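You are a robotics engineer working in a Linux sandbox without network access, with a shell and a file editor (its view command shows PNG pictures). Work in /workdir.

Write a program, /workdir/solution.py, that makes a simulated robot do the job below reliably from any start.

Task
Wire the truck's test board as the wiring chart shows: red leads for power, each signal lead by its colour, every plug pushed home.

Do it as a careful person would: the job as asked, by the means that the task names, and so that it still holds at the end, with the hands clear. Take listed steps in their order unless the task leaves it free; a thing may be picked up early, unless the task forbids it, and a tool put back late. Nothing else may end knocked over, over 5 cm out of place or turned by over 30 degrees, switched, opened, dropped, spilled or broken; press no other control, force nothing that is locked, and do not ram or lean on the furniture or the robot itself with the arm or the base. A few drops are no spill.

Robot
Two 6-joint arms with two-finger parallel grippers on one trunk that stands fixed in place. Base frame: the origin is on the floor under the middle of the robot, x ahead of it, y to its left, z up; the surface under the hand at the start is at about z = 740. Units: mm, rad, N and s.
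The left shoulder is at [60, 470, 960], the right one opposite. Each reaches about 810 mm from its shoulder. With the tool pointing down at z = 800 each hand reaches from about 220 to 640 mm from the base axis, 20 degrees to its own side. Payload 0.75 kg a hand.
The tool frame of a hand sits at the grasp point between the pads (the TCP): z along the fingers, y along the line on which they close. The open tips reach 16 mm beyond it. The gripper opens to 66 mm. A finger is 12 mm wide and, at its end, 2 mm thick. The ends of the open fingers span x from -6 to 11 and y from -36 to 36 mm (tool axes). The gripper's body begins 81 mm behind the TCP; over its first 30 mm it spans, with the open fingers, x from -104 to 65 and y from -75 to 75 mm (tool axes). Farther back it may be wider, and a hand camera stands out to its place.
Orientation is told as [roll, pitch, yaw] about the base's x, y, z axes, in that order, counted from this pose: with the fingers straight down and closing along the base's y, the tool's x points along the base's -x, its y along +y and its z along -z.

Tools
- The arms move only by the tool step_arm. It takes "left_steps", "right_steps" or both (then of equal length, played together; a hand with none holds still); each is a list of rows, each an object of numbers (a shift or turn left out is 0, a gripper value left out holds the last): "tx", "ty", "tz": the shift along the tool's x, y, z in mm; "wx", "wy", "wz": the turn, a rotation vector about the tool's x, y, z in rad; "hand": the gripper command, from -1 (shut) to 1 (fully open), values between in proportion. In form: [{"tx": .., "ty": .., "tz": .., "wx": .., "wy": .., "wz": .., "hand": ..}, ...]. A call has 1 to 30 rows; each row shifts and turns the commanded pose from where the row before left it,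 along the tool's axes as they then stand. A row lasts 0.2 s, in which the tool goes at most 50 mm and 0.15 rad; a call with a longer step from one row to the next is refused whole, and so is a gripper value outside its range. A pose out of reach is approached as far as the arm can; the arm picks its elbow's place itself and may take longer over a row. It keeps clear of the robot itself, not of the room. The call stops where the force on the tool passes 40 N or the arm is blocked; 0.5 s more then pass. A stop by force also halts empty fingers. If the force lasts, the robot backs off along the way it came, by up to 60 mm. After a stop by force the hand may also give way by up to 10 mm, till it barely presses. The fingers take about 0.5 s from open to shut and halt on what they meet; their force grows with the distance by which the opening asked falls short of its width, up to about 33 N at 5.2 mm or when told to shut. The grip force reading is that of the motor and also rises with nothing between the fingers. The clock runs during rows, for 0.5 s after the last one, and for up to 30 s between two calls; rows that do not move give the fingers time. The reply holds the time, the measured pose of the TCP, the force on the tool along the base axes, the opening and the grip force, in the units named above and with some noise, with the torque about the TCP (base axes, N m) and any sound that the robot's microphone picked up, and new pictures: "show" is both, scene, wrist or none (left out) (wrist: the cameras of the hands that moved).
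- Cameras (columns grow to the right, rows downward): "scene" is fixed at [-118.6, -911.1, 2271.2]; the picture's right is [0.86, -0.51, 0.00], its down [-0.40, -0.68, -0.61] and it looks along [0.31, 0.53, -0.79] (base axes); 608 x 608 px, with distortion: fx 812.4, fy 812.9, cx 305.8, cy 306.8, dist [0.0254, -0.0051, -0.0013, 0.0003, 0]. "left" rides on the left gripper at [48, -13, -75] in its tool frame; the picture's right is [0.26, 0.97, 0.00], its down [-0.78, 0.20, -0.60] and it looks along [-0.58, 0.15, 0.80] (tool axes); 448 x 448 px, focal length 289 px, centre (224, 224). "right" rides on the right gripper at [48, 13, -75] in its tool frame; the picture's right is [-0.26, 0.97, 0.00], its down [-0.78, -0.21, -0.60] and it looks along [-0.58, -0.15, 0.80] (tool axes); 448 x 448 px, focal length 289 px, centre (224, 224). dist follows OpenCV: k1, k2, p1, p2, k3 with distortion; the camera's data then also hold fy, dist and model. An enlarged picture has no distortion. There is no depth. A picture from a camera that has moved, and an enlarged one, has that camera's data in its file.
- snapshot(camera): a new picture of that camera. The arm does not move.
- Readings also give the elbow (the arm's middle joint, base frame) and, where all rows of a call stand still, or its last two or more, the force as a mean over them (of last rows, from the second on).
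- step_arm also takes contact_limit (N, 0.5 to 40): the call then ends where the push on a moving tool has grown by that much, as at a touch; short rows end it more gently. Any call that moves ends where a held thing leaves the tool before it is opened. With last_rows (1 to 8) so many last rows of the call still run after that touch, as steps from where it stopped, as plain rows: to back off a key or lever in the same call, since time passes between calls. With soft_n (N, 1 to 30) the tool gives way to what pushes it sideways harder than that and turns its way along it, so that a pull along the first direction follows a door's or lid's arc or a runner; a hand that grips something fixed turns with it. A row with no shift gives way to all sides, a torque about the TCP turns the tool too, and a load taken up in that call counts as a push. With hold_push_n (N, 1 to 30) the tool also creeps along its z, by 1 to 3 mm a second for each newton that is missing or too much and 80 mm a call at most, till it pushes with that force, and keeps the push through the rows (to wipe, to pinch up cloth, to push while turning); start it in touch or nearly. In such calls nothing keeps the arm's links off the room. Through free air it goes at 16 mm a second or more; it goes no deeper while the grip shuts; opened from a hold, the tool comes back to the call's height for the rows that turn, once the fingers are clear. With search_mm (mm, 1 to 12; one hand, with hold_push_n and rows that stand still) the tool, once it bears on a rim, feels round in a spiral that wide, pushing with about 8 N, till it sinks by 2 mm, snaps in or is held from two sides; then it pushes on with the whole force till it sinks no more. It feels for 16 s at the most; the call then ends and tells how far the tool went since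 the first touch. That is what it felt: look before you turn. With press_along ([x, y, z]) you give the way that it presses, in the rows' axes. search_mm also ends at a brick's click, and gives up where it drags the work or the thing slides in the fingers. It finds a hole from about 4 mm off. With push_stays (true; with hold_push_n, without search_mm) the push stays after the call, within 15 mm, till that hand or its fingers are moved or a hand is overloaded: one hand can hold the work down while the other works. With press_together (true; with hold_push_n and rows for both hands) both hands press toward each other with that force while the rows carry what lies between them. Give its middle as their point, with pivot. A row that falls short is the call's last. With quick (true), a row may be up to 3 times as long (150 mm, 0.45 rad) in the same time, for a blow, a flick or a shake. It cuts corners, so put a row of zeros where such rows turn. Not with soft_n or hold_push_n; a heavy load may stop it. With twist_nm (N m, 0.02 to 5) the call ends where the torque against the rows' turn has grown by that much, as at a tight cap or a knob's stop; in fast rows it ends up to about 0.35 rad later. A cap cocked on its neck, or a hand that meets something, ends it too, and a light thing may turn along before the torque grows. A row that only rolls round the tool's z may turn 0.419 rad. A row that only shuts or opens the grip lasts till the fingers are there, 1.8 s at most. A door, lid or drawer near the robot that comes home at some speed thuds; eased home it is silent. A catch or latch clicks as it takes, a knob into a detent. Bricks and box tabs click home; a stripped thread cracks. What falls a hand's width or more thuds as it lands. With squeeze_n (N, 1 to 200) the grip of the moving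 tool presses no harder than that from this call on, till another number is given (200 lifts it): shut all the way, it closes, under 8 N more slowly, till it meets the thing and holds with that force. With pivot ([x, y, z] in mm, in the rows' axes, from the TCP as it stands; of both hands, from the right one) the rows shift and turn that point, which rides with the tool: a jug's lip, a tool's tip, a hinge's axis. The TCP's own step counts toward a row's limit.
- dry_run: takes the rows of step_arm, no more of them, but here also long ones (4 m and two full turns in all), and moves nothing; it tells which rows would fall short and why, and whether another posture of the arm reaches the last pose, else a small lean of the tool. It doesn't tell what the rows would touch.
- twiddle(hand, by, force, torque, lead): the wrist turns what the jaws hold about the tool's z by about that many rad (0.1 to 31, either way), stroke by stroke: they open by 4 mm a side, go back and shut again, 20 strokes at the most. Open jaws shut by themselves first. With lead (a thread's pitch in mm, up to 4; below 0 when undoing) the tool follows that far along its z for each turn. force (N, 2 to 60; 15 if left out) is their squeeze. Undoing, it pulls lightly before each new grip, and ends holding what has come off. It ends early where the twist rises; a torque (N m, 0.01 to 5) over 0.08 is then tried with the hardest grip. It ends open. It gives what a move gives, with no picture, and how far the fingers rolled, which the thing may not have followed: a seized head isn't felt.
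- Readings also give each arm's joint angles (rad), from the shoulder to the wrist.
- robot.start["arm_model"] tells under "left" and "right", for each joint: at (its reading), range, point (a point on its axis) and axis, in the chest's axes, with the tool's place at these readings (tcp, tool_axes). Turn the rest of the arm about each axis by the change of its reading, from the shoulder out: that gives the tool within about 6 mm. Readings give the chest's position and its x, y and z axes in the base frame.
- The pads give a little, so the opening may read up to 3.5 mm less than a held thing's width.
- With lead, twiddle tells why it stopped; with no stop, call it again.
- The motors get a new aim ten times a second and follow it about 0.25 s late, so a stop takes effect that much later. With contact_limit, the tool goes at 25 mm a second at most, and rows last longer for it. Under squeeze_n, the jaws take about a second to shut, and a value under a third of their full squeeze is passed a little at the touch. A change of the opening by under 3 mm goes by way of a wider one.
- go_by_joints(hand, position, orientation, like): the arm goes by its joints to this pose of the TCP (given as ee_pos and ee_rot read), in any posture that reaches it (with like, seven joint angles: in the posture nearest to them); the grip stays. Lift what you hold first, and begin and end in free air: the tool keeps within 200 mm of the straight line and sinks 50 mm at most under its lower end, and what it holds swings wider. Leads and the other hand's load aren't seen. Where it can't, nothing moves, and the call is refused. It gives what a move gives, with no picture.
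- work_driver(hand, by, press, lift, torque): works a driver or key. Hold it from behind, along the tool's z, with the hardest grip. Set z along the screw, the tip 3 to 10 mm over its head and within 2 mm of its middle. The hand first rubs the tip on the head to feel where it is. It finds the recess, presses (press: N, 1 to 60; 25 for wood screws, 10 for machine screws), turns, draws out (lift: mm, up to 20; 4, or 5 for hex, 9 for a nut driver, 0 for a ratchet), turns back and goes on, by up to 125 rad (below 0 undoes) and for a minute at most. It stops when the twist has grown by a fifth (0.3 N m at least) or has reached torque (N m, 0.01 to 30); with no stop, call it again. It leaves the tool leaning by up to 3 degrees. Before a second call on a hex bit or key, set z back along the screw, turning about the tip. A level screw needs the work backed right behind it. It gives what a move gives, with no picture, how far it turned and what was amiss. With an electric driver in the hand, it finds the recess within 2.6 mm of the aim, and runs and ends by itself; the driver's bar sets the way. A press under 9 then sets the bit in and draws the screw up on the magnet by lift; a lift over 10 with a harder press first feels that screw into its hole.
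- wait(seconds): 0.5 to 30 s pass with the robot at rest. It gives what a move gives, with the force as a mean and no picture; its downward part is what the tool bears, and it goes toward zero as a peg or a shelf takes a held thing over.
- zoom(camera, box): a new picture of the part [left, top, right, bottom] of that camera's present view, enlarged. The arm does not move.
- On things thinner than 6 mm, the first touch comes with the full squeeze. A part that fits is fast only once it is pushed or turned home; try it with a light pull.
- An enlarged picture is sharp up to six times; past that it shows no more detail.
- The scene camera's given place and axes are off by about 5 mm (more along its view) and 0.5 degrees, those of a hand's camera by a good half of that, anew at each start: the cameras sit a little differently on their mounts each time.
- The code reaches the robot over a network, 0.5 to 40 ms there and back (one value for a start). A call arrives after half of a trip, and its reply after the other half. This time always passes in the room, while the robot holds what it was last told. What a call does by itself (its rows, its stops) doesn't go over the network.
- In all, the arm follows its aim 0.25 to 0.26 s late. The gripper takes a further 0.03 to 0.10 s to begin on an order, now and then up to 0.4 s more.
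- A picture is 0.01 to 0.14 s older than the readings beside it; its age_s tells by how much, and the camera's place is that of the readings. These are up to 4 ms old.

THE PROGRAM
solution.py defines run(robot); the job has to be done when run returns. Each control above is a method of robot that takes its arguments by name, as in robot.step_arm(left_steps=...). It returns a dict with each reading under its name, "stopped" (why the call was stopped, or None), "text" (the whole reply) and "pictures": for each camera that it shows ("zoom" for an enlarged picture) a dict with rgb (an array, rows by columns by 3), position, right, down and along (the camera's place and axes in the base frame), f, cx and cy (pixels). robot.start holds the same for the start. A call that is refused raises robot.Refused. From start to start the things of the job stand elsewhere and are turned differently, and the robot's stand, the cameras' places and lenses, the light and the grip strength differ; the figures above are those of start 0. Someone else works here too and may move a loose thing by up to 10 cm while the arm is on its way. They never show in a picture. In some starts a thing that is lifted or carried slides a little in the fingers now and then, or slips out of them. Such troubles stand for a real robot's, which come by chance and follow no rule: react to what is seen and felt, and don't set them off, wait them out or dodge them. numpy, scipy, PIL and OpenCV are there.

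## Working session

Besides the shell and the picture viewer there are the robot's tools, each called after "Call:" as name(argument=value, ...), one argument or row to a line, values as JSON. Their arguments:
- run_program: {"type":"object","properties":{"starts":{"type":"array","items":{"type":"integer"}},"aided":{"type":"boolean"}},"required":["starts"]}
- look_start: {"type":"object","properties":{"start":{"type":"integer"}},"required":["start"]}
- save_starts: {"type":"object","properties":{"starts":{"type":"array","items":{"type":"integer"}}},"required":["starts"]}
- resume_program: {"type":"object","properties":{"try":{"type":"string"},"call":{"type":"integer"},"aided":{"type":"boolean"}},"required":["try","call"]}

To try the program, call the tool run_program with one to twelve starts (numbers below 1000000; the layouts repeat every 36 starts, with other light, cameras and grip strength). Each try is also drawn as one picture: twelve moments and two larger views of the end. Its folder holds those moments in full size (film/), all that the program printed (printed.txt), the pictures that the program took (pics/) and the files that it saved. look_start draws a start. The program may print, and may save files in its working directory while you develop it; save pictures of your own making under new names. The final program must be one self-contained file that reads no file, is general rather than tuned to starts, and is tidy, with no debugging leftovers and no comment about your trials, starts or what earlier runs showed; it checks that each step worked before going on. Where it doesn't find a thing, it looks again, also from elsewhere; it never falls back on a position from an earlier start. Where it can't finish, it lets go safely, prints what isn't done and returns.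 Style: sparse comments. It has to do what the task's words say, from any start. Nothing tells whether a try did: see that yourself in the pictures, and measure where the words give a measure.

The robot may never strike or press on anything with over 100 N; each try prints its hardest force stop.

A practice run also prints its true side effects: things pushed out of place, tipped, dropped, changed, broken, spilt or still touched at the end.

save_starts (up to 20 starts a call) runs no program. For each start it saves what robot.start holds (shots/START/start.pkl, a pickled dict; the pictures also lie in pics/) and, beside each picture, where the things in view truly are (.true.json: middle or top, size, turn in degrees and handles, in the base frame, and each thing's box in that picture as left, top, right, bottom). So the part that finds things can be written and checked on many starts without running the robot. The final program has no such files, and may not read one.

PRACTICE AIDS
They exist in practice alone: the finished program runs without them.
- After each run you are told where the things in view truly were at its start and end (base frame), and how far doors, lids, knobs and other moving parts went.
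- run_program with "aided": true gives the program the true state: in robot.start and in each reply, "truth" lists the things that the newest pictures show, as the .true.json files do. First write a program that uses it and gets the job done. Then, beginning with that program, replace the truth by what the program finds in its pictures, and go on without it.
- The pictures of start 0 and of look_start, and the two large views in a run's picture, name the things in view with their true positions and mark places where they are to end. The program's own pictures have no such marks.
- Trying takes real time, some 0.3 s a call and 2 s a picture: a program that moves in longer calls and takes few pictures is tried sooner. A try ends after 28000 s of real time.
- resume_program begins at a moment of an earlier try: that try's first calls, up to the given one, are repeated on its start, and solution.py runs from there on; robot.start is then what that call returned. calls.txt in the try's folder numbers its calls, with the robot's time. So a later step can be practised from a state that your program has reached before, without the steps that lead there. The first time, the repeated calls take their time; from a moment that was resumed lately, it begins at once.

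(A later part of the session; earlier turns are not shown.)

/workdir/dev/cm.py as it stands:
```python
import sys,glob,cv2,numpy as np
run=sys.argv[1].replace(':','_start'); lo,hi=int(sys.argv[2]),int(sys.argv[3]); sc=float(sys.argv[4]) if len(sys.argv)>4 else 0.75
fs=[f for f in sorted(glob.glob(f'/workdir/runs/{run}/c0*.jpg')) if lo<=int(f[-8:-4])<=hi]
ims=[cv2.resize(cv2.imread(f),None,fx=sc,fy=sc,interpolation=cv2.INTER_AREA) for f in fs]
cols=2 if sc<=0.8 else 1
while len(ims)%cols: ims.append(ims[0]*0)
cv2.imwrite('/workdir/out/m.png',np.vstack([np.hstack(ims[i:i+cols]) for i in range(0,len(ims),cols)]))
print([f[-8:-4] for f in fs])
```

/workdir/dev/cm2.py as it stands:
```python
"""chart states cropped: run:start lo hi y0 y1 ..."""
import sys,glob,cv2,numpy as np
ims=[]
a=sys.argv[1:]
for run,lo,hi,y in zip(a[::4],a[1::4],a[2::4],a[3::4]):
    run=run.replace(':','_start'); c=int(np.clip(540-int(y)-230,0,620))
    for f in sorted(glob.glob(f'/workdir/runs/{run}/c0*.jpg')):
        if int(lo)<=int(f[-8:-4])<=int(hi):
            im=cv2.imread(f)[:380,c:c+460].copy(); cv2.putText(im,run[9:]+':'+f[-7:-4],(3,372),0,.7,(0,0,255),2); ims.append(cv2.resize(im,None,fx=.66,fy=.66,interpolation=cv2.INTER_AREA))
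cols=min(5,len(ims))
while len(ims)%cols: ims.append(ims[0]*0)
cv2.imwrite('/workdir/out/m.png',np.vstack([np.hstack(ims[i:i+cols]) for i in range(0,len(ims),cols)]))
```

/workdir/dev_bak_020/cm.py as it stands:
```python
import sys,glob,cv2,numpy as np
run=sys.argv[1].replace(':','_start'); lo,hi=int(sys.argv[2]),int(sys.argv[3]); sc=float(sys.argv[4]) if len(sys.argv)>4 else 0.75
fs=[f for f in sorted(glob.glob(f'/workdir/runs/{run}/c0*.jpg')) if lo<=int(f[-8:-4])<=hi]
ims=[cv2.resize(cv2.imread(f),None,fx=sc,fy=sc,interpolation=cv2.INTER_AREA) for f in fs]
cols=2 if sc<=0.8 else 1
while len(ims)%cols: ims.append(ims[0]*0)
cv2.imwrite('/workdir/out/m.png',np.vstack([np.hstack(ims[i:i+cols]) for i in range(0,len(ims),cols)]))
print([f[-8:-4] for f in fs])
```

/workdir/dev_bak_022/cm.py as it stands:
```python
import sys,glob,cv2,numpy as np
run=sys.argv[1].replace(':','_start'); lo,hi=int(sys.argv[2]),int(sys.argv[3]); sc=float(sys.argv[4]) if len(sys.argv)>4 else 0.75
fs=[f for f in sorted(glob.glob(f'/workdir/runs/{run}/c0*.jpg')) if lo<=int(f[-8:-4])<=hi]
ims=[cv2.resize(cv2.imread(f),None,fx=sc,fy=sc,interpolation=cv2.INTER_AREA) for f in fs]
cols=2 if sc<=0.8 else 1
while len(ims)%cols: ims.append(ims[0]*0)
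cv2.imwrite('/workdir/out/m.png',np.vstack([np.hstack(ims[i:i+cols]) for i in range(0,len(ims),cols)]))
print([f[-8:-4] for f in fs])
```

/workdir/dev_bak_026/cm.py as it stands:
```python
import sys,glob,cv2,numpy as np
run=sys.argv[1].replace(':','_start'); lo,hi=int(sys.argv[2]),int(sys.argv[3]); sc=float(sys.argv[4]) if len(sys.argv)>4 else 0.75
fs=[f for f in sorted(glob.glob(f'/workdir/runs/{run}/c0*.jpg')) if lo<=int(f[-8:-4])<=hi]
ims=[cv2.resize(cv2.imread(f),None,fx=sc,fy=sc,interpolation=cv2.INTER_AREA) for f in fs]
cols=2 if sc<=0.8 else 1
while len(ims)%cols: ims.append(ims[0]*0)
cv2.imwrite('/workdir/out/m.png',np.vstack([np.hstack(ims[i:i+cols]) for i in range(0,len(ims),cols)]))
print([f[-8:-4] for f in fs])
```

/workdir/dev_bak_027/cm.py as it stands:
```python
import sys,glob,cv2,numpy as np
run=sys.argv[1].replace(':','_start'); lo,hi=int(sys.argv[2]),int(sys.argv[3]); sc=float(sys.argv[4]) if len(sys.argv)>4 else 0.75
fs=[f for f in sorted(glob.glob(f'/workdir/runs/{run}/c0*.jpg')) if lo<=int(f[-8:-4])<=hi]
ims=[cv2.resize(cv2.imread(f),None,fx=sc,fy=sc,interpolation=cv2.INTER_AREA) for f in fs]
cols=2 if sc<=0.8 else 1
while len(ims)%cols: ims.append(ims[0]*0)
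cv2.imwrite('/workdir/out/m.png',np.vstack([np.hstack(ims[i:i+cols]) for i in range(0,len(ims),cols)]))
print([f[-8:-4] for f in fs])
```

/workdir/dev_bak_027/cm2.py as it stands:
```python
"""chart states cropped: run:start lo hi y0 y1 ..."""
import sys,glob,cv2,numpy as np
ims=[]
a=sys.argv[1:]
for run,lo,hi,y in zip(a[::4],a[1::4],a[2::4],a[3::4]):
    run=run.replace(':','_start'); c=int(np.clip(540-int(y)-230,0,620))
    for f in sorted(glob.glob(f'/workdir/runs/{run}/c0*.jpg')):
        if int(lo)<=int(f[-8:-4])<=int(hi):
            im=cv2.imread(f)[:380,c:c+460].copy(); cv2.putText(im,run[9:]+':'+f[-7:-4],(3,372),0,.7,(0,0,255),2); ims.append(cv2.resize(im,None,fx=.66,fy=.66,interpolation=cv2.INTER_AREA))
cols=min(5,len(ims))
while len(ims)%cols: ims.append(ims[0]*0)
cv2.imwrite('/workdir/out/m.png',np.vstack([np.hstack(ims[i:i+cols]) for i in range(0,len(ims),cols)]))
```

```bash
cd /workdir; python3 dev/n.py 028:32 | cut -c1-3000; python3 dev/n.py 028:54 | cut -c1-2000;  python3 dev/n.py 028:30 | cut -c1-2000; python3 dev/n.py 028:34 | cut -c1-2000; ls runs/028_start32/c*.jpg | wc -l
```

```text
== 028_start32
26 v5 S:yel* | 64 v8 S:yel* | 101 v11 S:yel* !REACH | 142 v14 S:yel* | 182 v17 yel4 | 219 v24 yel2 ok2 | 269 v33 yel3 | 307 v40 yel0 | 348 v47 S:yel* | 396 v51 yel8 | 433 v58 yel6 | 468 v65 yel1 | 504 v72 yel5 --0 | 526 v76 yel5 --0 !GONE | 544 v79 yel5 --0 !BAD GRIP 8.0x2 | 572 v85 yel5 --0 !BAD GRIP 8.0x2 | 601 v91 yel5 --0 !BAD GRIP 7.8 !BAD GRIP 8.0 | 628 v97 yel5 --0 | 648 v101 yel5 --0 !BAD GRIP 8.0x2 | 676 v107 yel5 --0 !BAD GRIP 7.8 !BAD GRIP 8.0 | 704 v113 yel5 --0 !BAD GRIP 8.0x2 | 732 v119 yel5 --0 !BAD GRIP 8.0 !BAD GRIP 7.8 | 759 v125 yel5 --0 !BAD GRIP 5.4 !BAD GRIP 5.3 | 785 v131 yel5 --0 !BAD GRIP 5.8 !BAD GRIP 5.1 | 812 v137 yel5 --0 !BAD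 GRIP 3.1 !BAD GRIP 0.0 | 840 v143 yel5 --0 !GONE | 857 v146 yel5 --0 !GONE | 873 v149 yel5 --0 !GONE | 889 v152 movyellow --0 !BAD GRIP 7.8x2 | 915 v158 unpyellow --0 !HEARD pop | 960 v168 ora16 | 999 v175 S:pur | 1033 v178 S:pur !FORCE | 1070 v181 S:pur | 1112 v184 ora19 | 1146 v191 S:yel* | 1183 v194 S:yel* | 1228 v198 S:yel* !HEARD pop | 1270 v201 EMPTY 6 | 1289 v207 S:yel* | 1324 v210 yel6 | 1359 v217 S:yel* | 1394 v220 S:blu | 1434 v224 S:bla | 1471 v228 gre18 | 1513 v236 gre15 | 1550 v243 bla10 | 1590 v250 bla13 | 1624 v257 S:blu* | 1658 v260 blu17 ok2 | 1705 v269 blu14 | 1741 v276 S:pur* | 1780 v280 pur11 | 1816 v287 pur12 | 1855 v294 S:yel* | 1898 v297 S:yel | 1934 v300 S:yel* | 1973 v303 S:yel | 2013 v307 S:yel* | 2050 v310 S:yel* | 2096 v314 S:yel* | 2131 v318 S:yel* | 2170 v322 S:yel* | 2203 v325 S:yel !HEARD pop | 2241 v328 EMPTY 6 | 2263 v335 S:yel* | 2306 v339 yel6 --0 | 2326 v343 yel6 --0 | 2347 v347 yel6 | 2390 v354 S:yel* | 2424 v358 S:yel* -- !GONE | 2445 v361 S:yel* | 2494 v364 yel5 --0 !BAD GRIP 8.0x2 | 2516 v370 yel5 --0 | 2533 v374 yel5 --0 !FORCE !BAD GRIP 12.8 !BAD GRIP 0.0 | 2556 v380 yel5 --0 !BAD GRIP 7.8 !BAD GRIP 7.7 | 2577 v386 S:yel*
== 028_start54
27 v5 S:yel* | 65 v8 S:yel* | 105 v12 yel3 ok2 | 158 v21 yel0 | 192 v28 S:yel* | 232 v31 S:yel* | 277 v35 S:yel* | 317 v38 yel2 | 359 v45 yel4 | 394 v52 S:yel* -- !GONE | 420 v56 S:yel* | 470 v59 S:yel | 510 v62 S:pur | 554 v66 S:bla | 591 v69 S:ora* | 629 v72 ora19 --6 | 732 v89 ora19 ok6 | 825 v106 ora16 | 864 v113 S:blu* | 904 v117 blu14 | 940 v124 blu17 | 973 v131 S:yel | 1013 v135 S:yel* | 1058 v139 yel8 | 1095 v146 yel6 | 1128 v153 S:yel* | 1167 v157 S:yel* | 1205 v160 yel7 | 1244 v167 yel9 --0 !BAD GRIP 7.8x2 | 1270 v173 yel9 ok2 !BAD GRIP 16.2 | 1325 v183 S:yel* | 1364 v186 yel5 | 1401 v193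 yel1 | 1435 v200 S:pur | 1479 v204 S:gre* | 1515 v208 gre15 | 1548 v215 gre18 | 1583 v222 S:bla* | 1621 v226 bla10 | 1658 v233 bla13 | 1693 v240 S:pur* | 1730 v244 pur11 | 1761 v251 pur12
== 028_start30
25 v5 yel0 | 58 v12 yel3 | 92 v19 S:yel | 128 v23 yel5 | 167 v30 unpyellow --0 !HEARD pop | 212 v40 S:yel* | 252 v44 yel6 | 288 v51 yel8 | 329 v58 S:yel* | 368 v62 yel4 | 404 v69 yel2 | 441 v76 S:yel* | 475 v79 yel9 | 514 v86 yel7 | 552 v93 S:yel* | 588 v97 S:yel* | 620 v100 yel1 | 656 v107 yel5 | 696 v114 S:pur | 734 v118 S:blu | 771 v122 S:gre | 802 v125 pur11 | 833 v132 pur12 | 866 v139 S:ora | 897 v142 S:bla | 928 v145 ora16 | 961 v152 ora19 | 995 v159 bla10 ok3 | 1060 v170 S:gre | 1093 v174 bla13 | 1125 v181 S:gre* | 1155 v184 gre18 | 1192 v191 gre15 ok3 | 1257 v202 S:blu* | 1292 v206 S:blu* !FORCE | 1326 v210 S:blu* | 1361 v214 blu17 | 1390 v221 blu14
== 028_start34
26 v5 ora16 | 65 v12 ora19 | 101 v19 S:yel* | 139 v22 yel3 | 175 v29 yel0 | 209 v36 S:yel* | 239 v39 S:yel* | 275 v43 yel5 | 313 v50 yel1 | 350 v57 S:bla | 393 v61 gre18 | 433 v69 gre15 | 465 v76 S:yel* | 503 v80 yel2 | 536 v87 yel4 | 572 v94 S:bla* | 614 v98 bla13 --6 | 714 v115 bla10 | 746 v122 bla13 | 779 v129 S:blu* | 812 v133 blu14 | 843 v140 blu17 | 874 v147 S:pur* | 909 v151 pur11 | 946 v158 pur12 | 978 v165 S:yel | 1017 v169 yel6 | 1054 v176 yel8 | 1091 v183 S:yel* | 1125 v187 yel9 --0 !FORCE | 1154 v192 yel9 | 1190 v199 yel7 | 1235 v209 pus6 --1
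75
```

View /workdir/runs/028_start32/film.png

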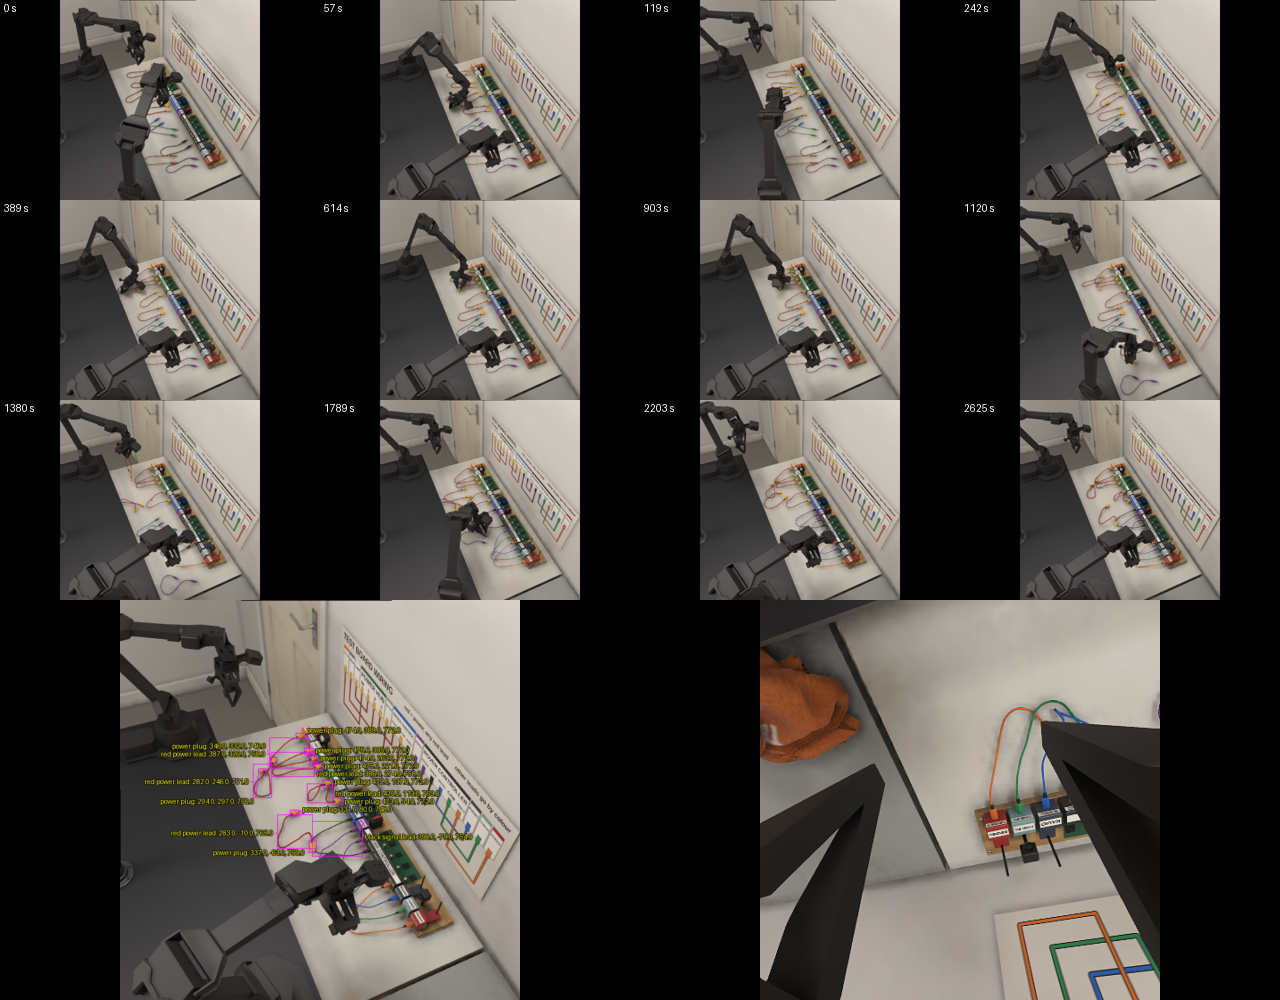

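```bash
cd /workdir; python3 dev/cm2.py 028:32 0 170 250 | tail -1 | cut -c1-300; cp out/m.png out/m1.png; python3 dev/dv.py 28:32 73-74,80-83,86-87,126-129; awk '$1>=468 && $1<=600' runs/028_start32/notes.txt | grep -v "height\|survey\|  sight" | cut -c1-190 | head -60
```

```text
 468 v65 leads yel(-105,-3|13|1.5/22,1.5/0) yel(-166,257|15|1.5/0,1.5/0) ora(-160,-282|26|1.5/4,1.5/1) gre(-78,-125|18|1.5/0,1.5/0) blu(-139,-70|11|1.5/0,1.5/0) pur(-83,-374|29|1.5/0,1.5/0) 
 468 v65 goal yellow 1 2.2 [] trouble 1.7
 468 v65 PLAN yellow 1 [-158.  396.] 40 deg cost 1.1 left lean 15 [-0. -0. -0.] twist 0.0
 477 v66  hover [-158.4  396.1  -29.4] [ 1.1  0.2 37.8]
 479 v67  close 0.96 [-158.4  396.1  -29.5] [ 1.2 -1.  37.6]
 481 v67  down [ 0.7 -2.5  0.8] [-9.2  0.1 15.2]
 484 v68  held 0.92 [-0.7 -0.  12.9] [ 0.  -0.  -1.9] [-0.5  2.1  0.1] 15.0
 488 v69  held 0.92 [-0.5 -0.  12.7] [ 0.2 -0.  -0.2] [ 0.2 -0.  -0.1] 15.0
 488 v69  front [-13.8  -4.7  -1.4] crowd 0.0
 491 v69  pre [-2.8 -1.2  0.3]
 494 v69  pre [-2.6  0.   0. ]
 495 v69  try 0 [1.  0.4 0.5] [-5.   1.8  2.5] 
 496 v69  push 5 [3.1 0.7 0.6] [-11.9   2.1   2.7] 
 496 v69  push 9 [6.6 0.7 0.7] [-12.4   1.5  -3.6] snap
 498 v69  firm [8.2 1.  0.5] [-25.2   4.    2.6] [ 0.3  0.4 -0. ] bias [0.  0.8 0.6]
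 500 v70 HOME 1
 504 v72 leads yel(-105,-3|13|1.5/22,1.5/0) yel(-133,253|19|1.5/0) ora(-160,-282|26|1.5/4,1.5/1) gre(-78,-125|18|1.5/0,1.5/0) blu(-139,-70|11|1.5/0,1.5/0) pur(-83,-374|29|1.5/0,1.5/0) bla(-6
 504 v72 goal yellow 5 -199.4 [] trouble 0.3
 504 v72 PLAN yellow 5 [-146.  238.] -130 deg cost 0.0 left lean 30 [-0. -0. -0.] twist -0.0
 513 v73  hover [-159.1  229.3  -28.7] [  23.9    5.8 -126.3]
 518 v74  close 0.28 [-154.7  231.7  -24.4] [  24.9    0.4 -124.8]
 526 v76 leads yel(-130,256|17|1.5/0) yel(-105,-3|13|1.5/22,1.5/0) ora(-160,-282|26|1.5/4,1.5/1) gre(-78,-125|18|1.5/0,1.5/0) blu(-139,-70|11|1.5/0,1.5/0) pur(-83,-374|29|1.5/0,1.5/0) bla(-6
 526 v76 goal yellow 5 -199.5 [] trouble 0.2
 526 v76 PLAN yellow 5 [-146.  240.] -130 deg cost 0.0 left lean 30 [-0. -0. -0.] twist -0.0
 536 v77  GONE
 544 v79 leads yel(-133,255|19|1.5/0) yel(-105,-3|13|1.5/22,1.5/0) ora(-160,-282|26|1.5/4,1.5/1) gre(-78,-125|18|1.5/0,1.5/0) blu(-139,-70|11|1.5/0,1.5/0) pur(-83,-374|29|1.5/0,1.5/0) bla(-6
 544 v79 goal yellow 5 -193.4 [] trouble 6.2
 544 v79 PLAN yellow 5 [-146.  240.] -130 deg cost 0.0 left lean 30 [-0. -0. -0.] twist -0.0
 554 v80  hover [-158.8  230.7  -29. ] [  23.8    6.4 -126.6]
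 558 v81  close 0.33 [-155.8  231.5  -26.3] [  23.8    1.4 -124.8]
 560 v81  down [ 0.5 -0.4  0.2] [ 0.5 -0.1  0.7]
 560 v81  BAD GRIP 8.0
 563 v82  down [-1.9  0.9 -1.1] [ 1.9 -1.4 -2.4]
 564 v82  BAD GRIP 8.0
 572 v85 leads yel(-132,260|19|1.5/0) yel(-105,-3|13|1.5/22,1.5/0) ora(-160,-282|26|1.5/4,1.5/1) gre(-78,-125|18|1.5/0,1.5/0) blu(-139,-70|11|1.5/0,1.5/0) pur(-83,-374|29|1.5/0,1.5/0) bla(-6
 572 v85 goal yellow 5 -193.5 [] trouble 6.1
 572 v85 PLAN yellow 5 [-148.  242.] -130 deg cost 0.0 left lean 30 [-0. -0. -0.] twist -0.0
 582 v86  hover [-160.7  234.7  -28.8] [  24.1    6.4 -128.1]
 587 v87  close 0.33 [-157.4  236.9  -25.3] [  22.5    2.4 -126.9]
 588 v87  down [-0.3  0.4  0.3] [ 0.4 -0.1  1.4]
 589 v87  BAD GRIP 8.0
 592 v88  down [-1.9  0.1 -2.1] [-0.8 -0.4 -3. ]
 592 v88  BAD GRIP 8.0
```

View /workdir/out/m1.png

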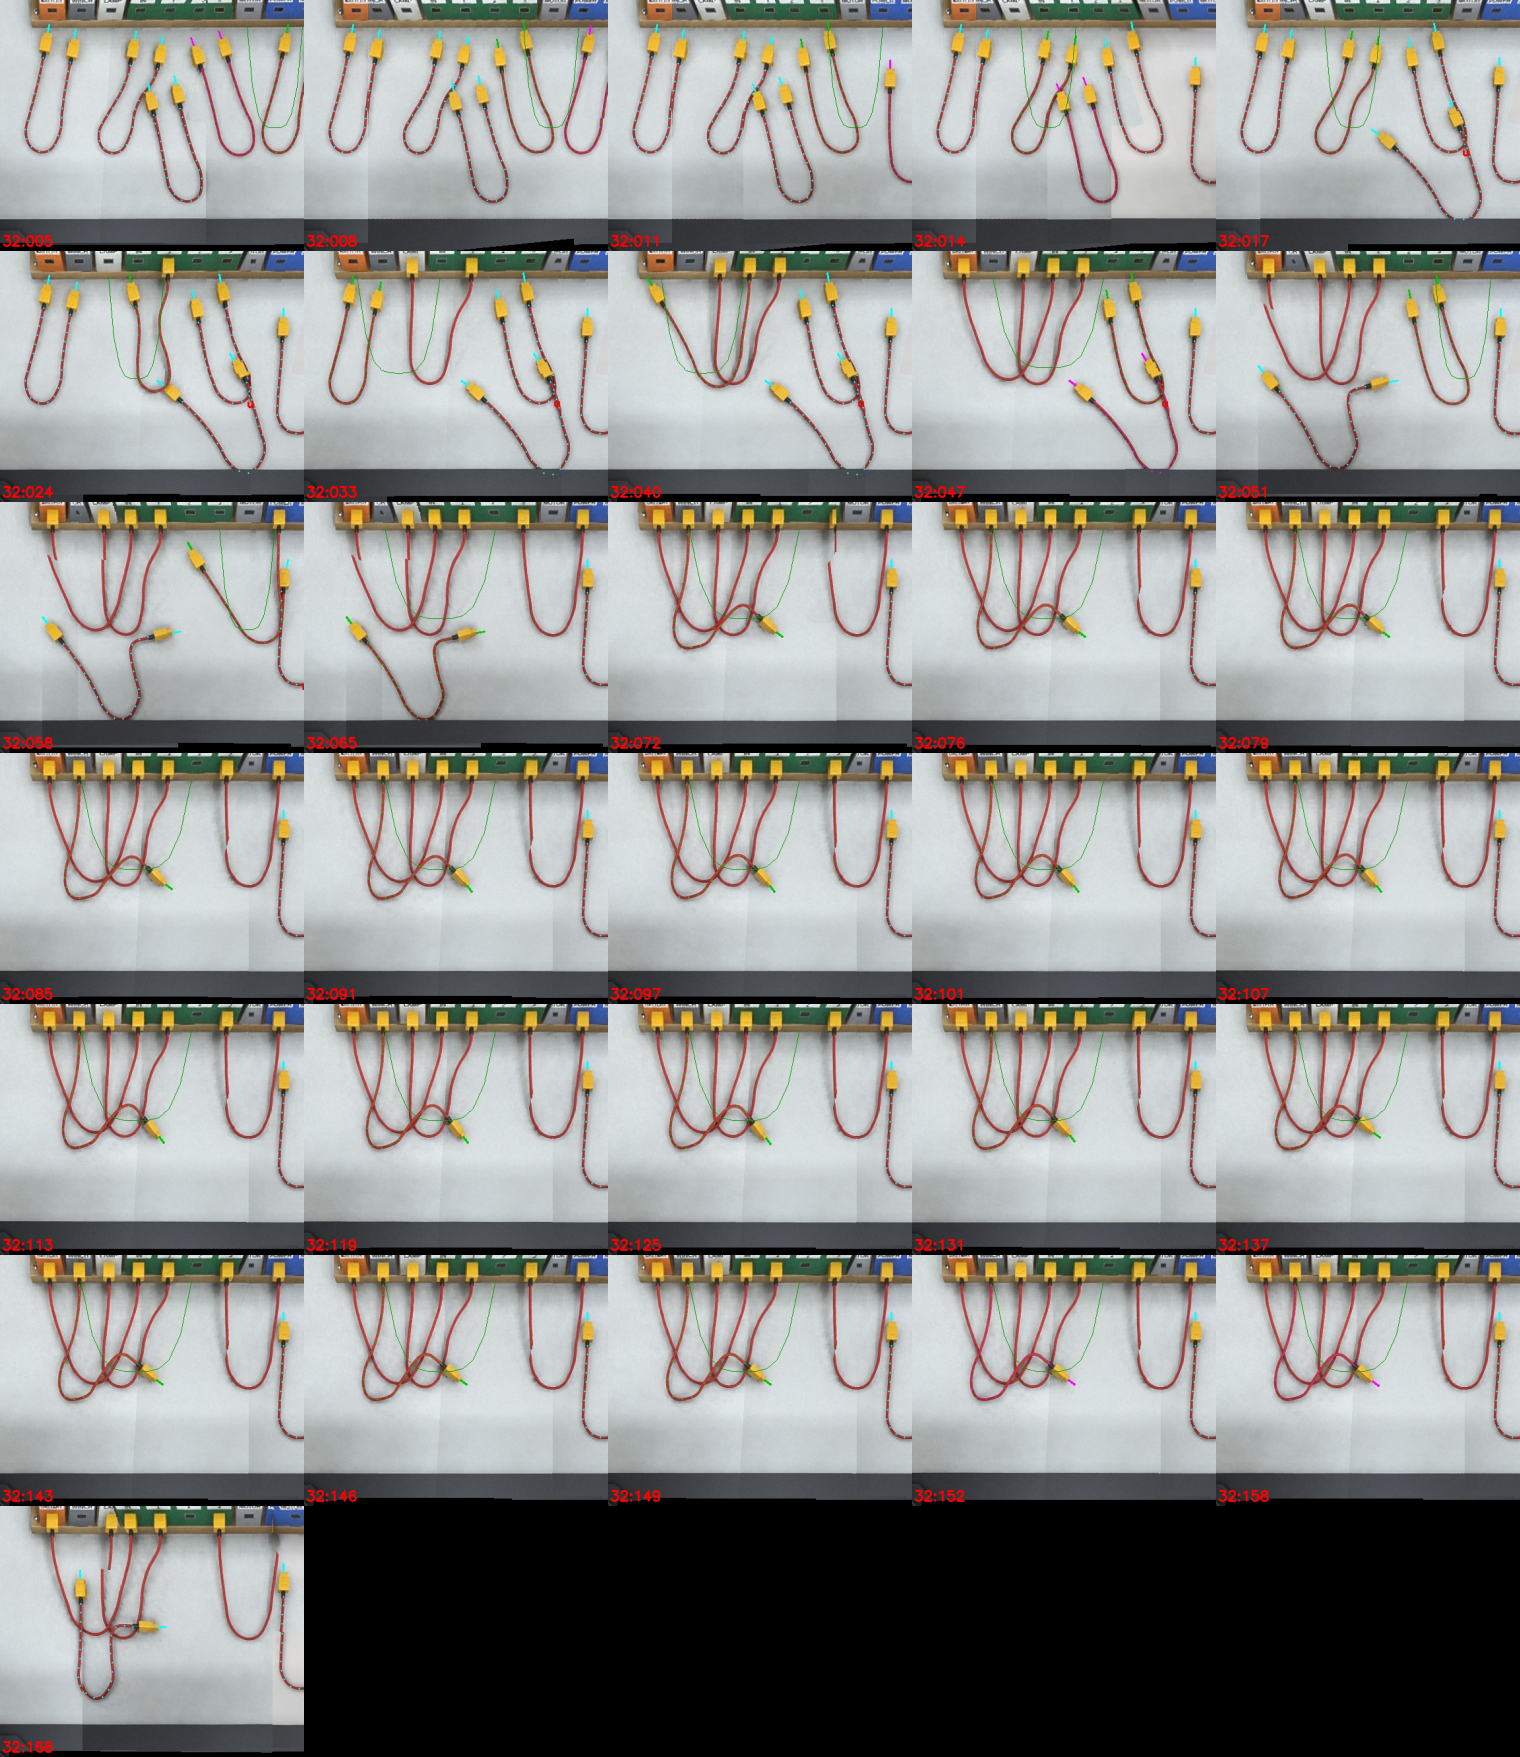

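View /workdir/out/m.png

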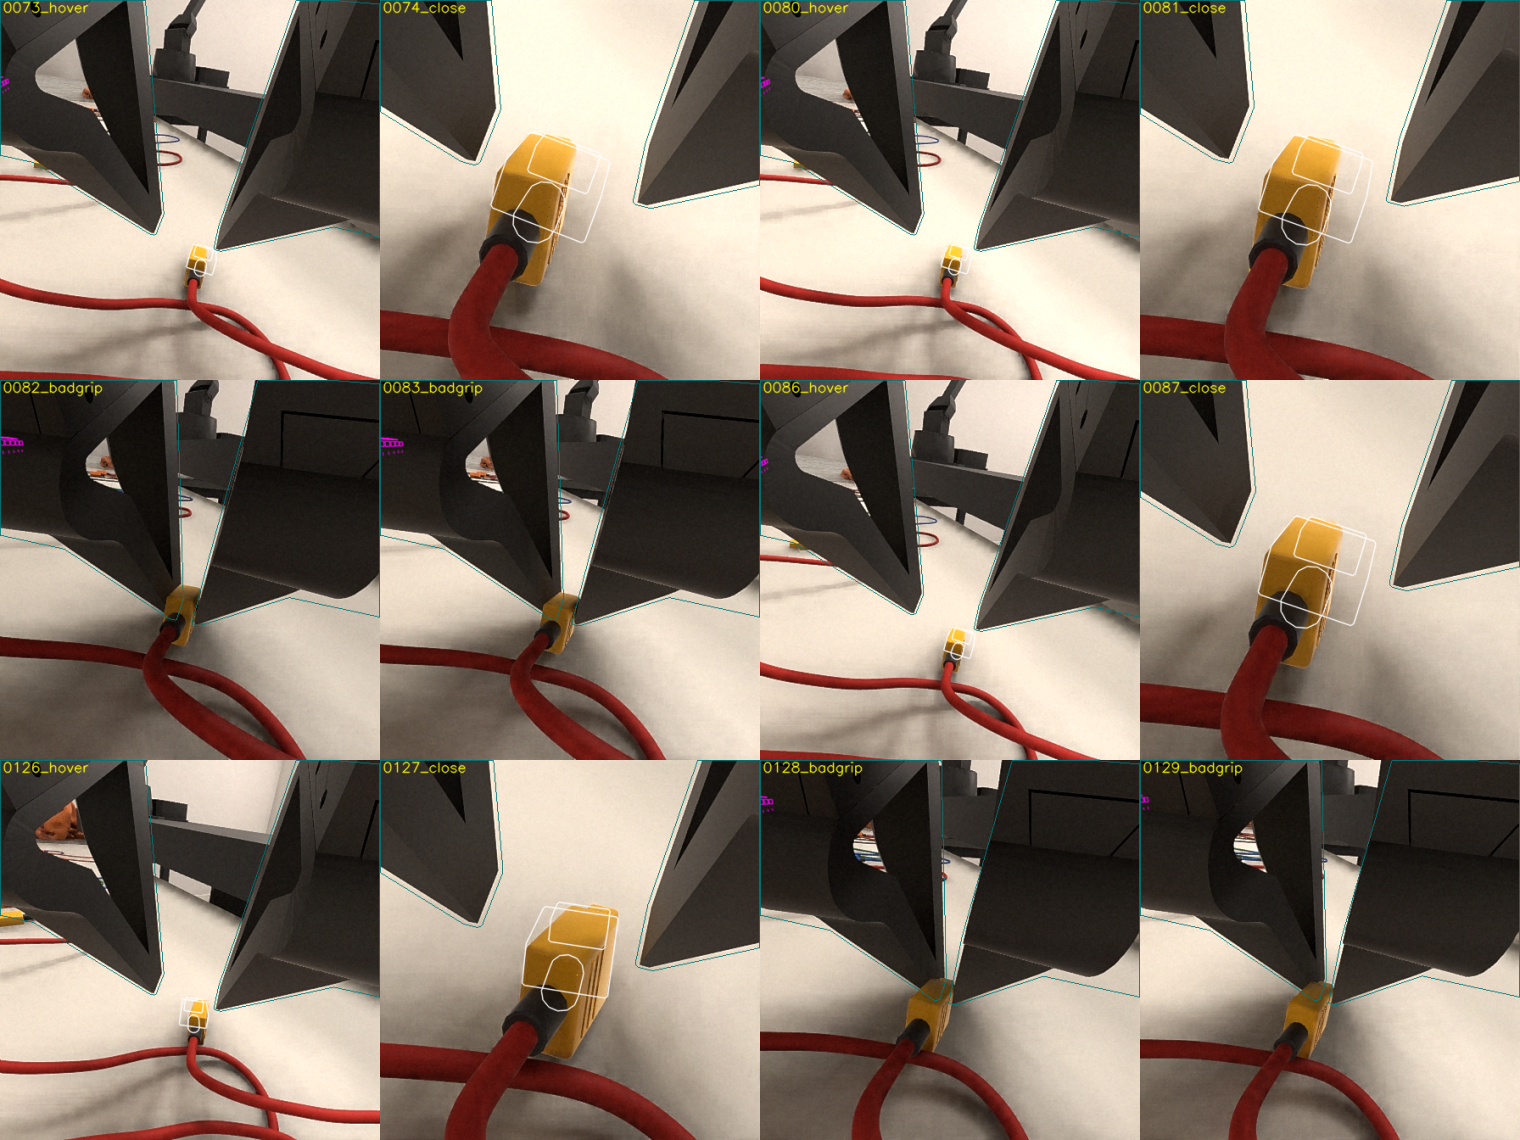

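```bash
cd /workdir; python3 dev/cm.py 028:32 190 390 0.42 | tail -1 | cut -c1-300; grep "PLAN\|goal\|shift cost\|HEARD\|STOP" runs/028_start32/notes.txt | awk '($1>=1146 && $1<=1360) || $1>=1850' | cut -c1-150
```

```text
['0191', '0194', '0198', '0207', '0210', '0217', '0220', '0224', '0228', '0236', '0243', '0250', '0257', '0260', '0269', '0276', '0280', '0287', '0294', '0297', '0300', '0303', '0307', '0310', '0314', '0318', '0322', '0325', '0335', '0339', '0343', '0347', '0354', '0358', '0361', '0364', '0370', '03
1146 v191 goal yellow 1 17.0 ['yellow'] trouble inf
1146 v191  shift cost 7.9
1146 v191 PLAN shift yellow [-108.5  357.1] for yellow 1 1 ('left', 124) to [-110.   200.     0.6]
1183 v194 goal yellow 5 23.0 ['yellow'] trouble inf
1183 v194  shift cost 13.3
1183 v194 PLAN shift yellow [-99.9  -2.4] for yellow 5 1 ('left', 154) to [-100.   380.     0.3]
1228 v198 goal yellow 7 23.5 ['yellow'] trouble inf
1228 v198  shift cost 8.3
1228 v198 PLAN shift yellow [ 31.3 208.7] for yellow 7 1 ('left', 174) to [-80.    0.   -1.2]
1252 v199 HEARD pop
1289 v207 goal yellow 6 -171.5 ['yellow'] trouble 14.4
1289 v207  shift cost 9.8
1289 v207 PLAN shift yellow [-204.1   81.2] for yellow 6 1 ('left', 144) to [-210.    30.    -1.2]
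1324 v210 goal yellow 6 -199.8 [] trouble 0.1
1324 v210 PLAN yellow 6 [-84. 168.] 0 deg cost 0.1 left lean 30 [-0. -0. -0.] twist 0.0
1359 v217 goal yellow 1 19.1 ['yellow'] trouble inf
1359 v217  shift cost 10.7
1359 v217 PLAN shift yellow [-104.4  343.6] for yellow 1 1 ('left', 154) to [-110.  210.    0.]
1855 v294 goal yellow 7 35.3 ['yellow'] trouble inf
1855 v294  shift cost 19.0
1855 v294 PLAN shift yellow [-133.4  168.4] for yellow 7 1 ('left', 114) to [-170.    30.    -0.9]
1898 v297 goal yellow 9 24.1 ['yellow'] trouble inf
1898 v297  shift cost 25.9
1898 v297 PLAN shift yellow [-193.8   46. ] for yellow 9 1 ('left', 104) to [-180.    40.    -1.2]
1934 v300 goal yellow 9 27.2 ['yellow'] trouble inf
1934 v300  shift cost 26.5
1934 v300 PLAN shift yellow [-189.1   56.6] for yellow 9 1 ('left', 104) to [-180.    20.    -1.2]
1973 v303 goal yellow 9 26.1 ['yellow'] trouble inf
1973 v303  shift cost 25.7
1973 v303 PLAN shift yellow [-186.1   38. ] for yellow 9 1 ('left', 104) to [-200.   -80.    -1.2]
2013 v307 goal yellow 7 31.1 ['yellow'] trouble inf
2013 v307  shift cost 34.2
2013 v307 PLAN shift yellow [-214.6  127.1] for yellow 7 1 ('left', 214) to [-220.    20.    -1.2]
2050 v310 goal yellow 7 30.4 ['yellow'] trouble 12.0
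2050 v310  shift cost 16.8
2050 v310 PLAN shift yellow [-221.6    8.4] for yellow 7 1 ('left', 94) to [-120.   210.    -0.6]
2096 v314 goal yellow 5 35.1 ['yellow'] trouble inf
2096 v314  shift cost 11.4
2096 v314 PLAN shift yellow [-157.   209.2] for yellow 5 1 ('left', 204) to [-120.   200.     1.2]
2131 v318 goal yellow 5 28.1 ['yellow'] trouble 15.5
2131 v318  shift cost 11.5
2131 v318 PLAN shift yellow [-147.7  190.1] for yellow 5 1 ('left', 124) to [-120.   430.     0.6]
2170 v322 goal yellow 5 31.2 ['yellow'] trouble inf
2170 v322  shift cost 5.0
2170 v322 PLAN shift yellow [-99.6 141.2] for yellow 5 1 ('left', 154) to [-120.   190.     0.3]
2203 v325 goal yellow 7 31.0 ['yellow'] trouble inf
2203 v325  shift cost 4.0
2203 v325 PLAN shift yellow [ 37.3 111. ] for yellow 7 1 ('left', 154) to [-110.   110.     0.3]
2222 v326 HEARD pop
2263 v335 goal yellow 6 -179.3 ['yellow'] trouble 6.6
2263 v335  shift cost 12.3
2263 v335 PLAN shift yellow [-147.6  151.8] for yellow 6 1 ('left', 184) to [-120.   440.     0.6]
2306 v339 goal yellow 6 -199.6 [] trouble 0.4
2306 v339 PLAN yellow 6 [-168.  144.] -170 deg cost 0.4 left lean 25 [-0. -0. -0.] twist -0.0
2326 v343 goal yellow 6 -198.9 [] trouble 1.1
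2326 v343 PLAN yellow 6 [-164.  136.] 180 deg cost 1.1 left lean 20 [-0. -0. -0.] twist 0.0
2347 v347 goal yellow 6 -199.0 [] trouble 0.9
2347 v347 PLAN yellow 6 [-156.  122.] 180 deg cost 0.9 left lean 20 [-0. -0. -0.] twist 0.0
2390 v354 goal yellow 1 17.4 ['yellow'] trouble inf
2390 v354  shift cost 12.4
2390 v354 PLAN shift yellow [-167.   436.8] for yellow 1 1 ('left', 94) to [-150.   200.     0.9]
2424 v358 goal yellow 7 30.2 ['yellow'] trouble 12.5
2424 v358  shift cost 13.8
2424 v358 PLAN shift yellow [-186.1   72.4] for yellow 7 1 ('left', 224) to [-150.   130.     0.9]
2445 v361 goal yellow 7 29.1 ['yellow'] trouble 15.4
2445 v361  shift cost 14.4
2445 v361 PLAN shift yellow [-187.4   75.8] for yellow 7 1 ('right', 244) to [-100.    40.     0.3]
2494 v364 goal yellow 5 7.2 [] trouble 7.0
2494 v364 PLAN yellow 5 [-174.   50.] -100 deg cost 0.0 left lean 30 [-0. -0. -0.] twist -0.0
2516 v370 goal yellow 5 10.1 [] trouble 9.5
2516 v370 PLAN yellow 5 [-176.   50.] -100 deg cost 0.0 left lean 30 [-0. -0. -0.] twist -0.0
2533 v374 goal yellow 5 10.5 [] trouble 9.9
2533 v374 PLAN yellow 5 [-176.   50.] -100 deg cost 0.0 left lean 30 [-0. -0. -0.] twist -0.0
2545 v376 STOP left stopped in row 1 (left hand): the force on the tool passed its limit at 40 N (the readings are from after the stop); the commanded
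2556 v380 goal yellow 5 10.6 [] trouble 10.1
2556 v380 PLAN yellow 5 [-174.   56.] -90 deg cost 0.3 left lean 20 [-0. -0. -0.] twist -0.0
2577 v386 goal yellow 7 34.1 ['yellow'] trouble 22.5
2577 v386  shift cost 13.7
2577 v386 PLAN shift yellow [-165.3   77.6] for yellow 7 1 ('left', 194) to [-140.   120.     1.2]
```

View /workdir/out/m.png

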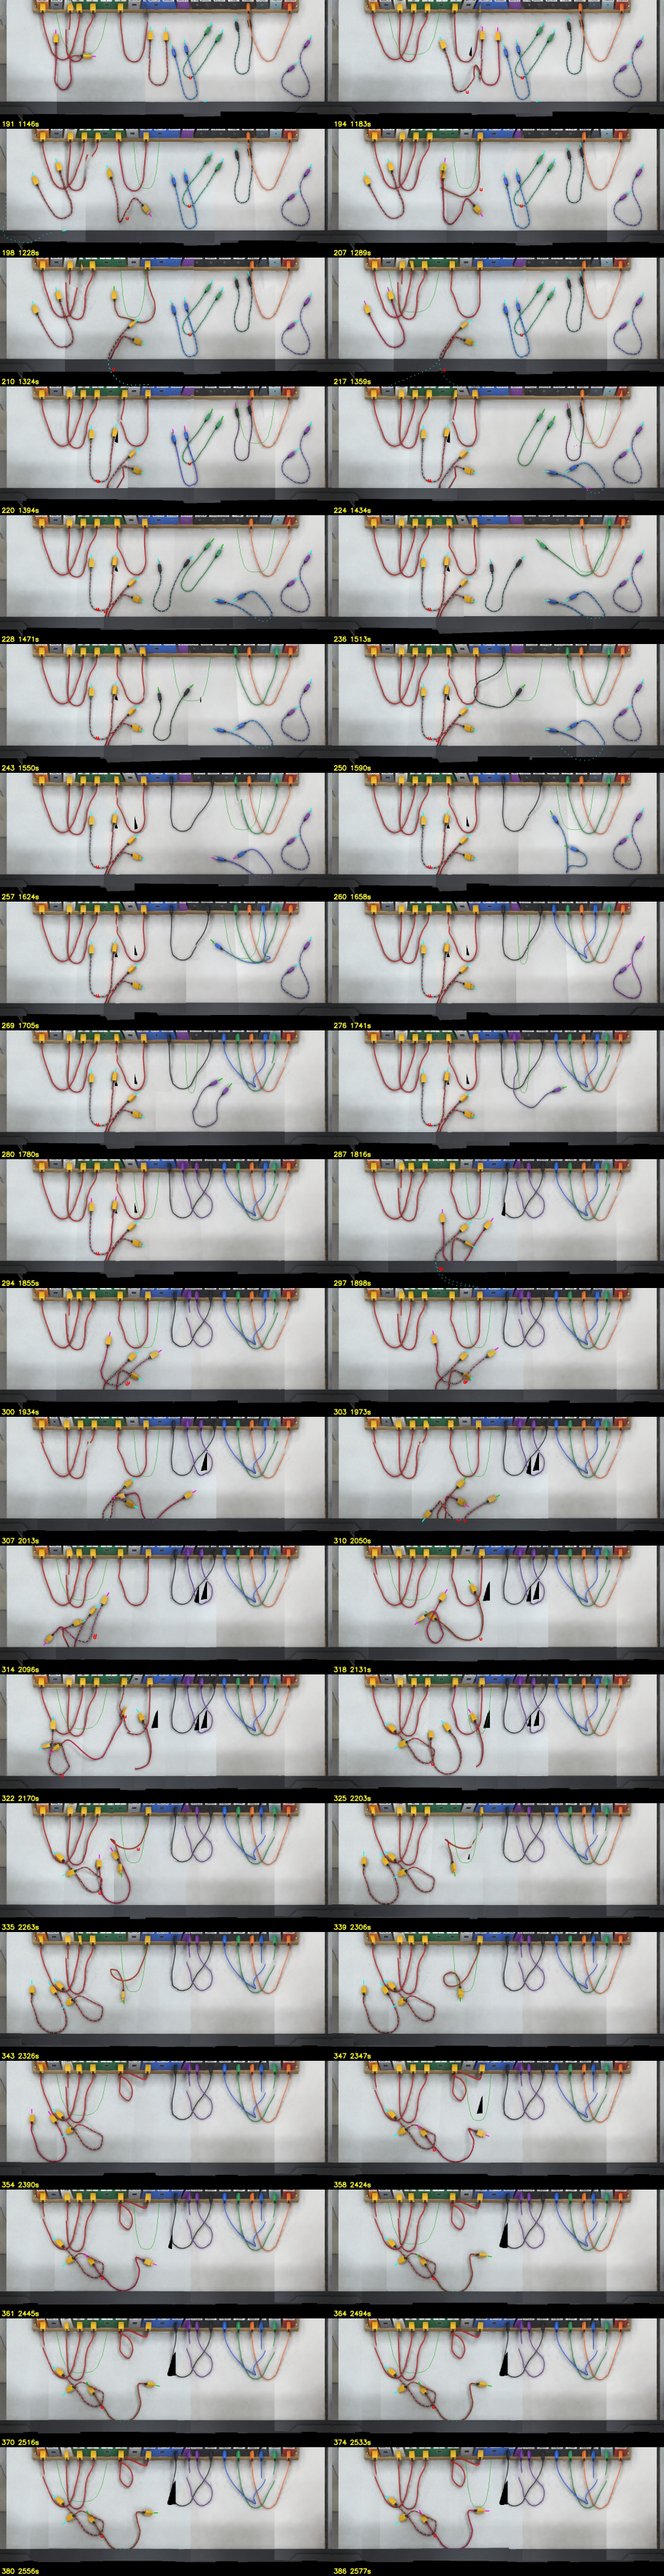

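```bash
cd /workdir; grep "PLAN\|goal\|shift cost\|HEARD\|STOP\|leads\|pinched\|laid" runs/028_start32/notes.txt | awk '$1<=400' | cut -c1-200 | head -50; grep "leads" runs/028_start32/notes.txt | awk '$1>=1183 && $1<=1230 || $1>=2170 && $1<=2210' | cut -c1-150; python3 dev/cm2.py 028:54 0 200 170 | tail -1 | cut -c1-100
```

```text
  26 v5 leads yel(-60,282|14|1.5/0,1.5/0) yel(-50,53|15|1.5/0,1.5/0) yel(-48,414|13|1.5/0,1.5/0) yel(-58,133|14|1.5/0,1.5/0) yel(-125,207|15|1.5/1,1.5/0) ora(-159,-282|24|1.5/4,1.5/1) gre(-78,-125|21|
  26 v5 goal yellow 7 10.3 ['yellow'] trouble 0.1
  26 v5  shift cost 5.4
  26 v5 PLAN shift yellow [-57.9 132.6] for yellow 7 1 ('left', 154) to [-120.   150.     0.3]
  48 v6  pinched 0.0
  57 v6  laid 0.0
  64 v8 leads yel(-136,245|19|1.5/0,1.5/2) yel(-49,54|13|1.5/0,1.4/0) yel(-57,373|13|1.5/0,1.5/0) yel(-47,140|11|1.5/0,1.5/0) yel(-59,282|15|1.5/0,1.5/0) ora(-159,-282|24|1.5/4,1.5/1) gre(-78,-125|21|
  64 v8 goal yellow 8 10.4 ['yellow'] trouble 0.1
  64 v8  shift cost 4.3
  64 v8 PLAN shift yellow [-49.3  53.7] for yellow 8 1 ('left', 154) to [-80.  20.   0.]
  84 v9  pinched 2.7
  94 v9  laid 2.7
 101 v11 leads yel(-57,373|13|1.5/0,1.5/0) yel(-67,241|15|1.5/0,1.5/0) yel(-71,180|13|1.4/0,1.5/0) yel(-128,203|15|1.5/2,1.5/0) yel(-104,52|13|1.5/0,1.5/0) ora(-159,-282|24|1.5/4,1.5/1) gre(-78,-125|2
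 101 v11 goal yellow 8 10.7 ['yellow'] trouble 0.1
 101 v11  shift cost 8.2
 101 v11 PLAN shift yellow [-104.1   52.4] for yellow 8 1 ('right', 154) to [-80.  20.   0.]
 124 v12 STOP right None ['right hand out of reach, approached as far as the arm can'] [ 1.2  0.8  1.3  0.   1.  -0.5] [ 1.6 -2.2  4.5]
 125 v12  pinched 2.6
 135 v12  laid 2.4
 142 v14 leads yel(-57,373|13|1.5/0,1.5/0) yel(-67,241|15|1.5/0,1.5/0) yel(-70,178|13|1.4/0,1.5/0) yel(-128,203|15|1.5/2,1.5/0) yel(-103,-1|16|1.5/0,1.4/0) ora(-160,-282|26|1.5/4,1.5/1) gre(-77,-127|1
 142 v14 goal yellow 4 10.9 ['yellow'] trouble 0.9
 142 v14  shift cost 6.8
 142 v14 PLAN shift yellow [-127.9  203.1] for yellow 4 1 ('left', 174) to [-170.   220.     0.9]
 166 v15  pinched 2.9
 176 v15  laid 2.9
 182 v17 leads yel(-160,109|19|1.5/0,1.5/4) yel(-57,374|12|1.5/0,1.5/0) yel(-66,241|13|1.5/0,1.5/0) yel(-97,51|17|1.4/0,1.5/0) yel(-48,140|18|1.5/0,1.4/0) ora(-160,-282|26|1.5/4,1.5/1) gre(-77,-127|18
 182 v17 goal yellow 4 0.9 [] trouble 0.9
 182 v17 PLAN yellow 4 [-46. 238.] -10 deg cost 0.6 left lean 15 [-0. -0. -0.] twist -0.0
 219 v24 leads yel(-57,373|11|1.5/0,1.5/0) yel(-45,274|17|1.5/0) yel(-160,106|22|1.4/9,1.5/3) yel(-97,51|17|1.4/0,1.5/0) yel(-48,137|24|1.5/0,1.5/0) ora(-160,-282|26|1.5/4,1.5/1) gre(-77,-127|18|1.5/0
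 219 v24 goal yellow 2 -199.8 [] trouble 0.0
 219 v24 PLAN yellow 2 [-26. 278.] 10 deg cost 0.0 left lean 15 [-0. -0. -0.] twist 0.0
 269 v33 leads yel(-58,373|10|1.5/0,1.5/0) yel(-97,51|17|1.4/0,1.5/0) yel(-189,202|26|1.5/3,1.5/0) yel(-70,177|22|1.5/0,1.5/0) ora(-160,-282|26|1.5/4,1.5/1) gre(-77,-127|18|1.5/0,1.5/0) blu(-141,-71|1
 269 v33 goal yellow 3 4.3 [] trouble 3.8
 269 v33 PLAN yellow 3 [-38. 368.] -10 deg cost 2.1 left lean 15 [-0. -0. -0.] twist -0.0
 307 v40 leads yel(-46,393|13|1.5/0) yel(-97,51|17|1.4/0,1.5/0) yel(-70,177|22|1.5/0,1.5/0) yel(-190,203|26|1.5/3,1.5/0) ora(-160,-282|26|1.5/4,1.5/1) gre(-77,-127|18|1.5/0,1.5/0) blu(-141,-71|13|1.4/
 307 v40 goal yellow 0 -196.5 [] trouble 3.5
 307 v40 PLAN yellow 0 [-28. 404.] 30 deg cost 3.5 left lean 15 [-0. -0. -0.] twist 0.0
 348 v47 leads yel(-70,177|21|1.5/0,1.5/0) yel(-97,51|17|1.4/0,1.5/0) yel(-160,106|23|1.5/0,1.5/3) ora(-160,-282|26|1.5/4,1.5/1) gre(-77,-127|18|1.5/0,1.5/0) blu(-141,-71|13|1.4/0,1.5/0) pur(-83,-374|
 348 v47 goal yellow 1 15.6 ['yellow'] trouble 4.7
 348 v47  shift cost 11.3
 348 v47 PLAN shift yellow [-160.3  105.9] for yellow 1 1 ('left', 194) to [-160.   410.     0.9]
 376 v48  pinched 2.7
 387 v48  laid 2.7
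 396 v51 leads yel(-99,49|18|1.4/0,1.5/0) yel(-70,178|14|1.4/0,1.5/0) yel(-166,253|18|1.5/0,1.4/0) ora(-160,-282|26|1.5/4,1.5/1) gre(-77,-127|18|1.5/0,1.5/0) blu(-141,-71|13|1.4/0,1.5/0) pur(-83,-374|
 396 v51 goal yellow 8 0.7 [] trouble 0.2
 396 v51 PLAN yellow 8 [-28. 140.] 10 deg cost 0.0 left lean 30 [-0. -0. -0.] twist 0.0
1183 v194 leads yel(-100,-2|16|1.5/22,1.5/0) yel1(-122,51|31|1.5/0) gre(-80,-124|20|1.5/0,1.5/0) blu(-150,-31|12|1.5/0,1.4/0) pur(-118,-450|16|1.5/0,1
1228 v198 leads yel(-106,342|13|1.5/0,1.5/0) yel1(31,209|60|1.5/2) yel1(-236,59|68|1.5/0) gre(-103,-160|20|1.5/0,1.5/0) blu(-153,-32|13|1.5/0,1.4/0) p
2170 v322 leads yel(-149,368|23|1.2/5,1.5/0) yel1(-100,141|14|1.4/10) yel1(38,108|46|1.4/0)
2203 v325 leads yel(-150,328|24|1.4/2,1.5/7) yel1(-178,218|11|1.5/0) yel1(37,111|41|1.4/0)
```

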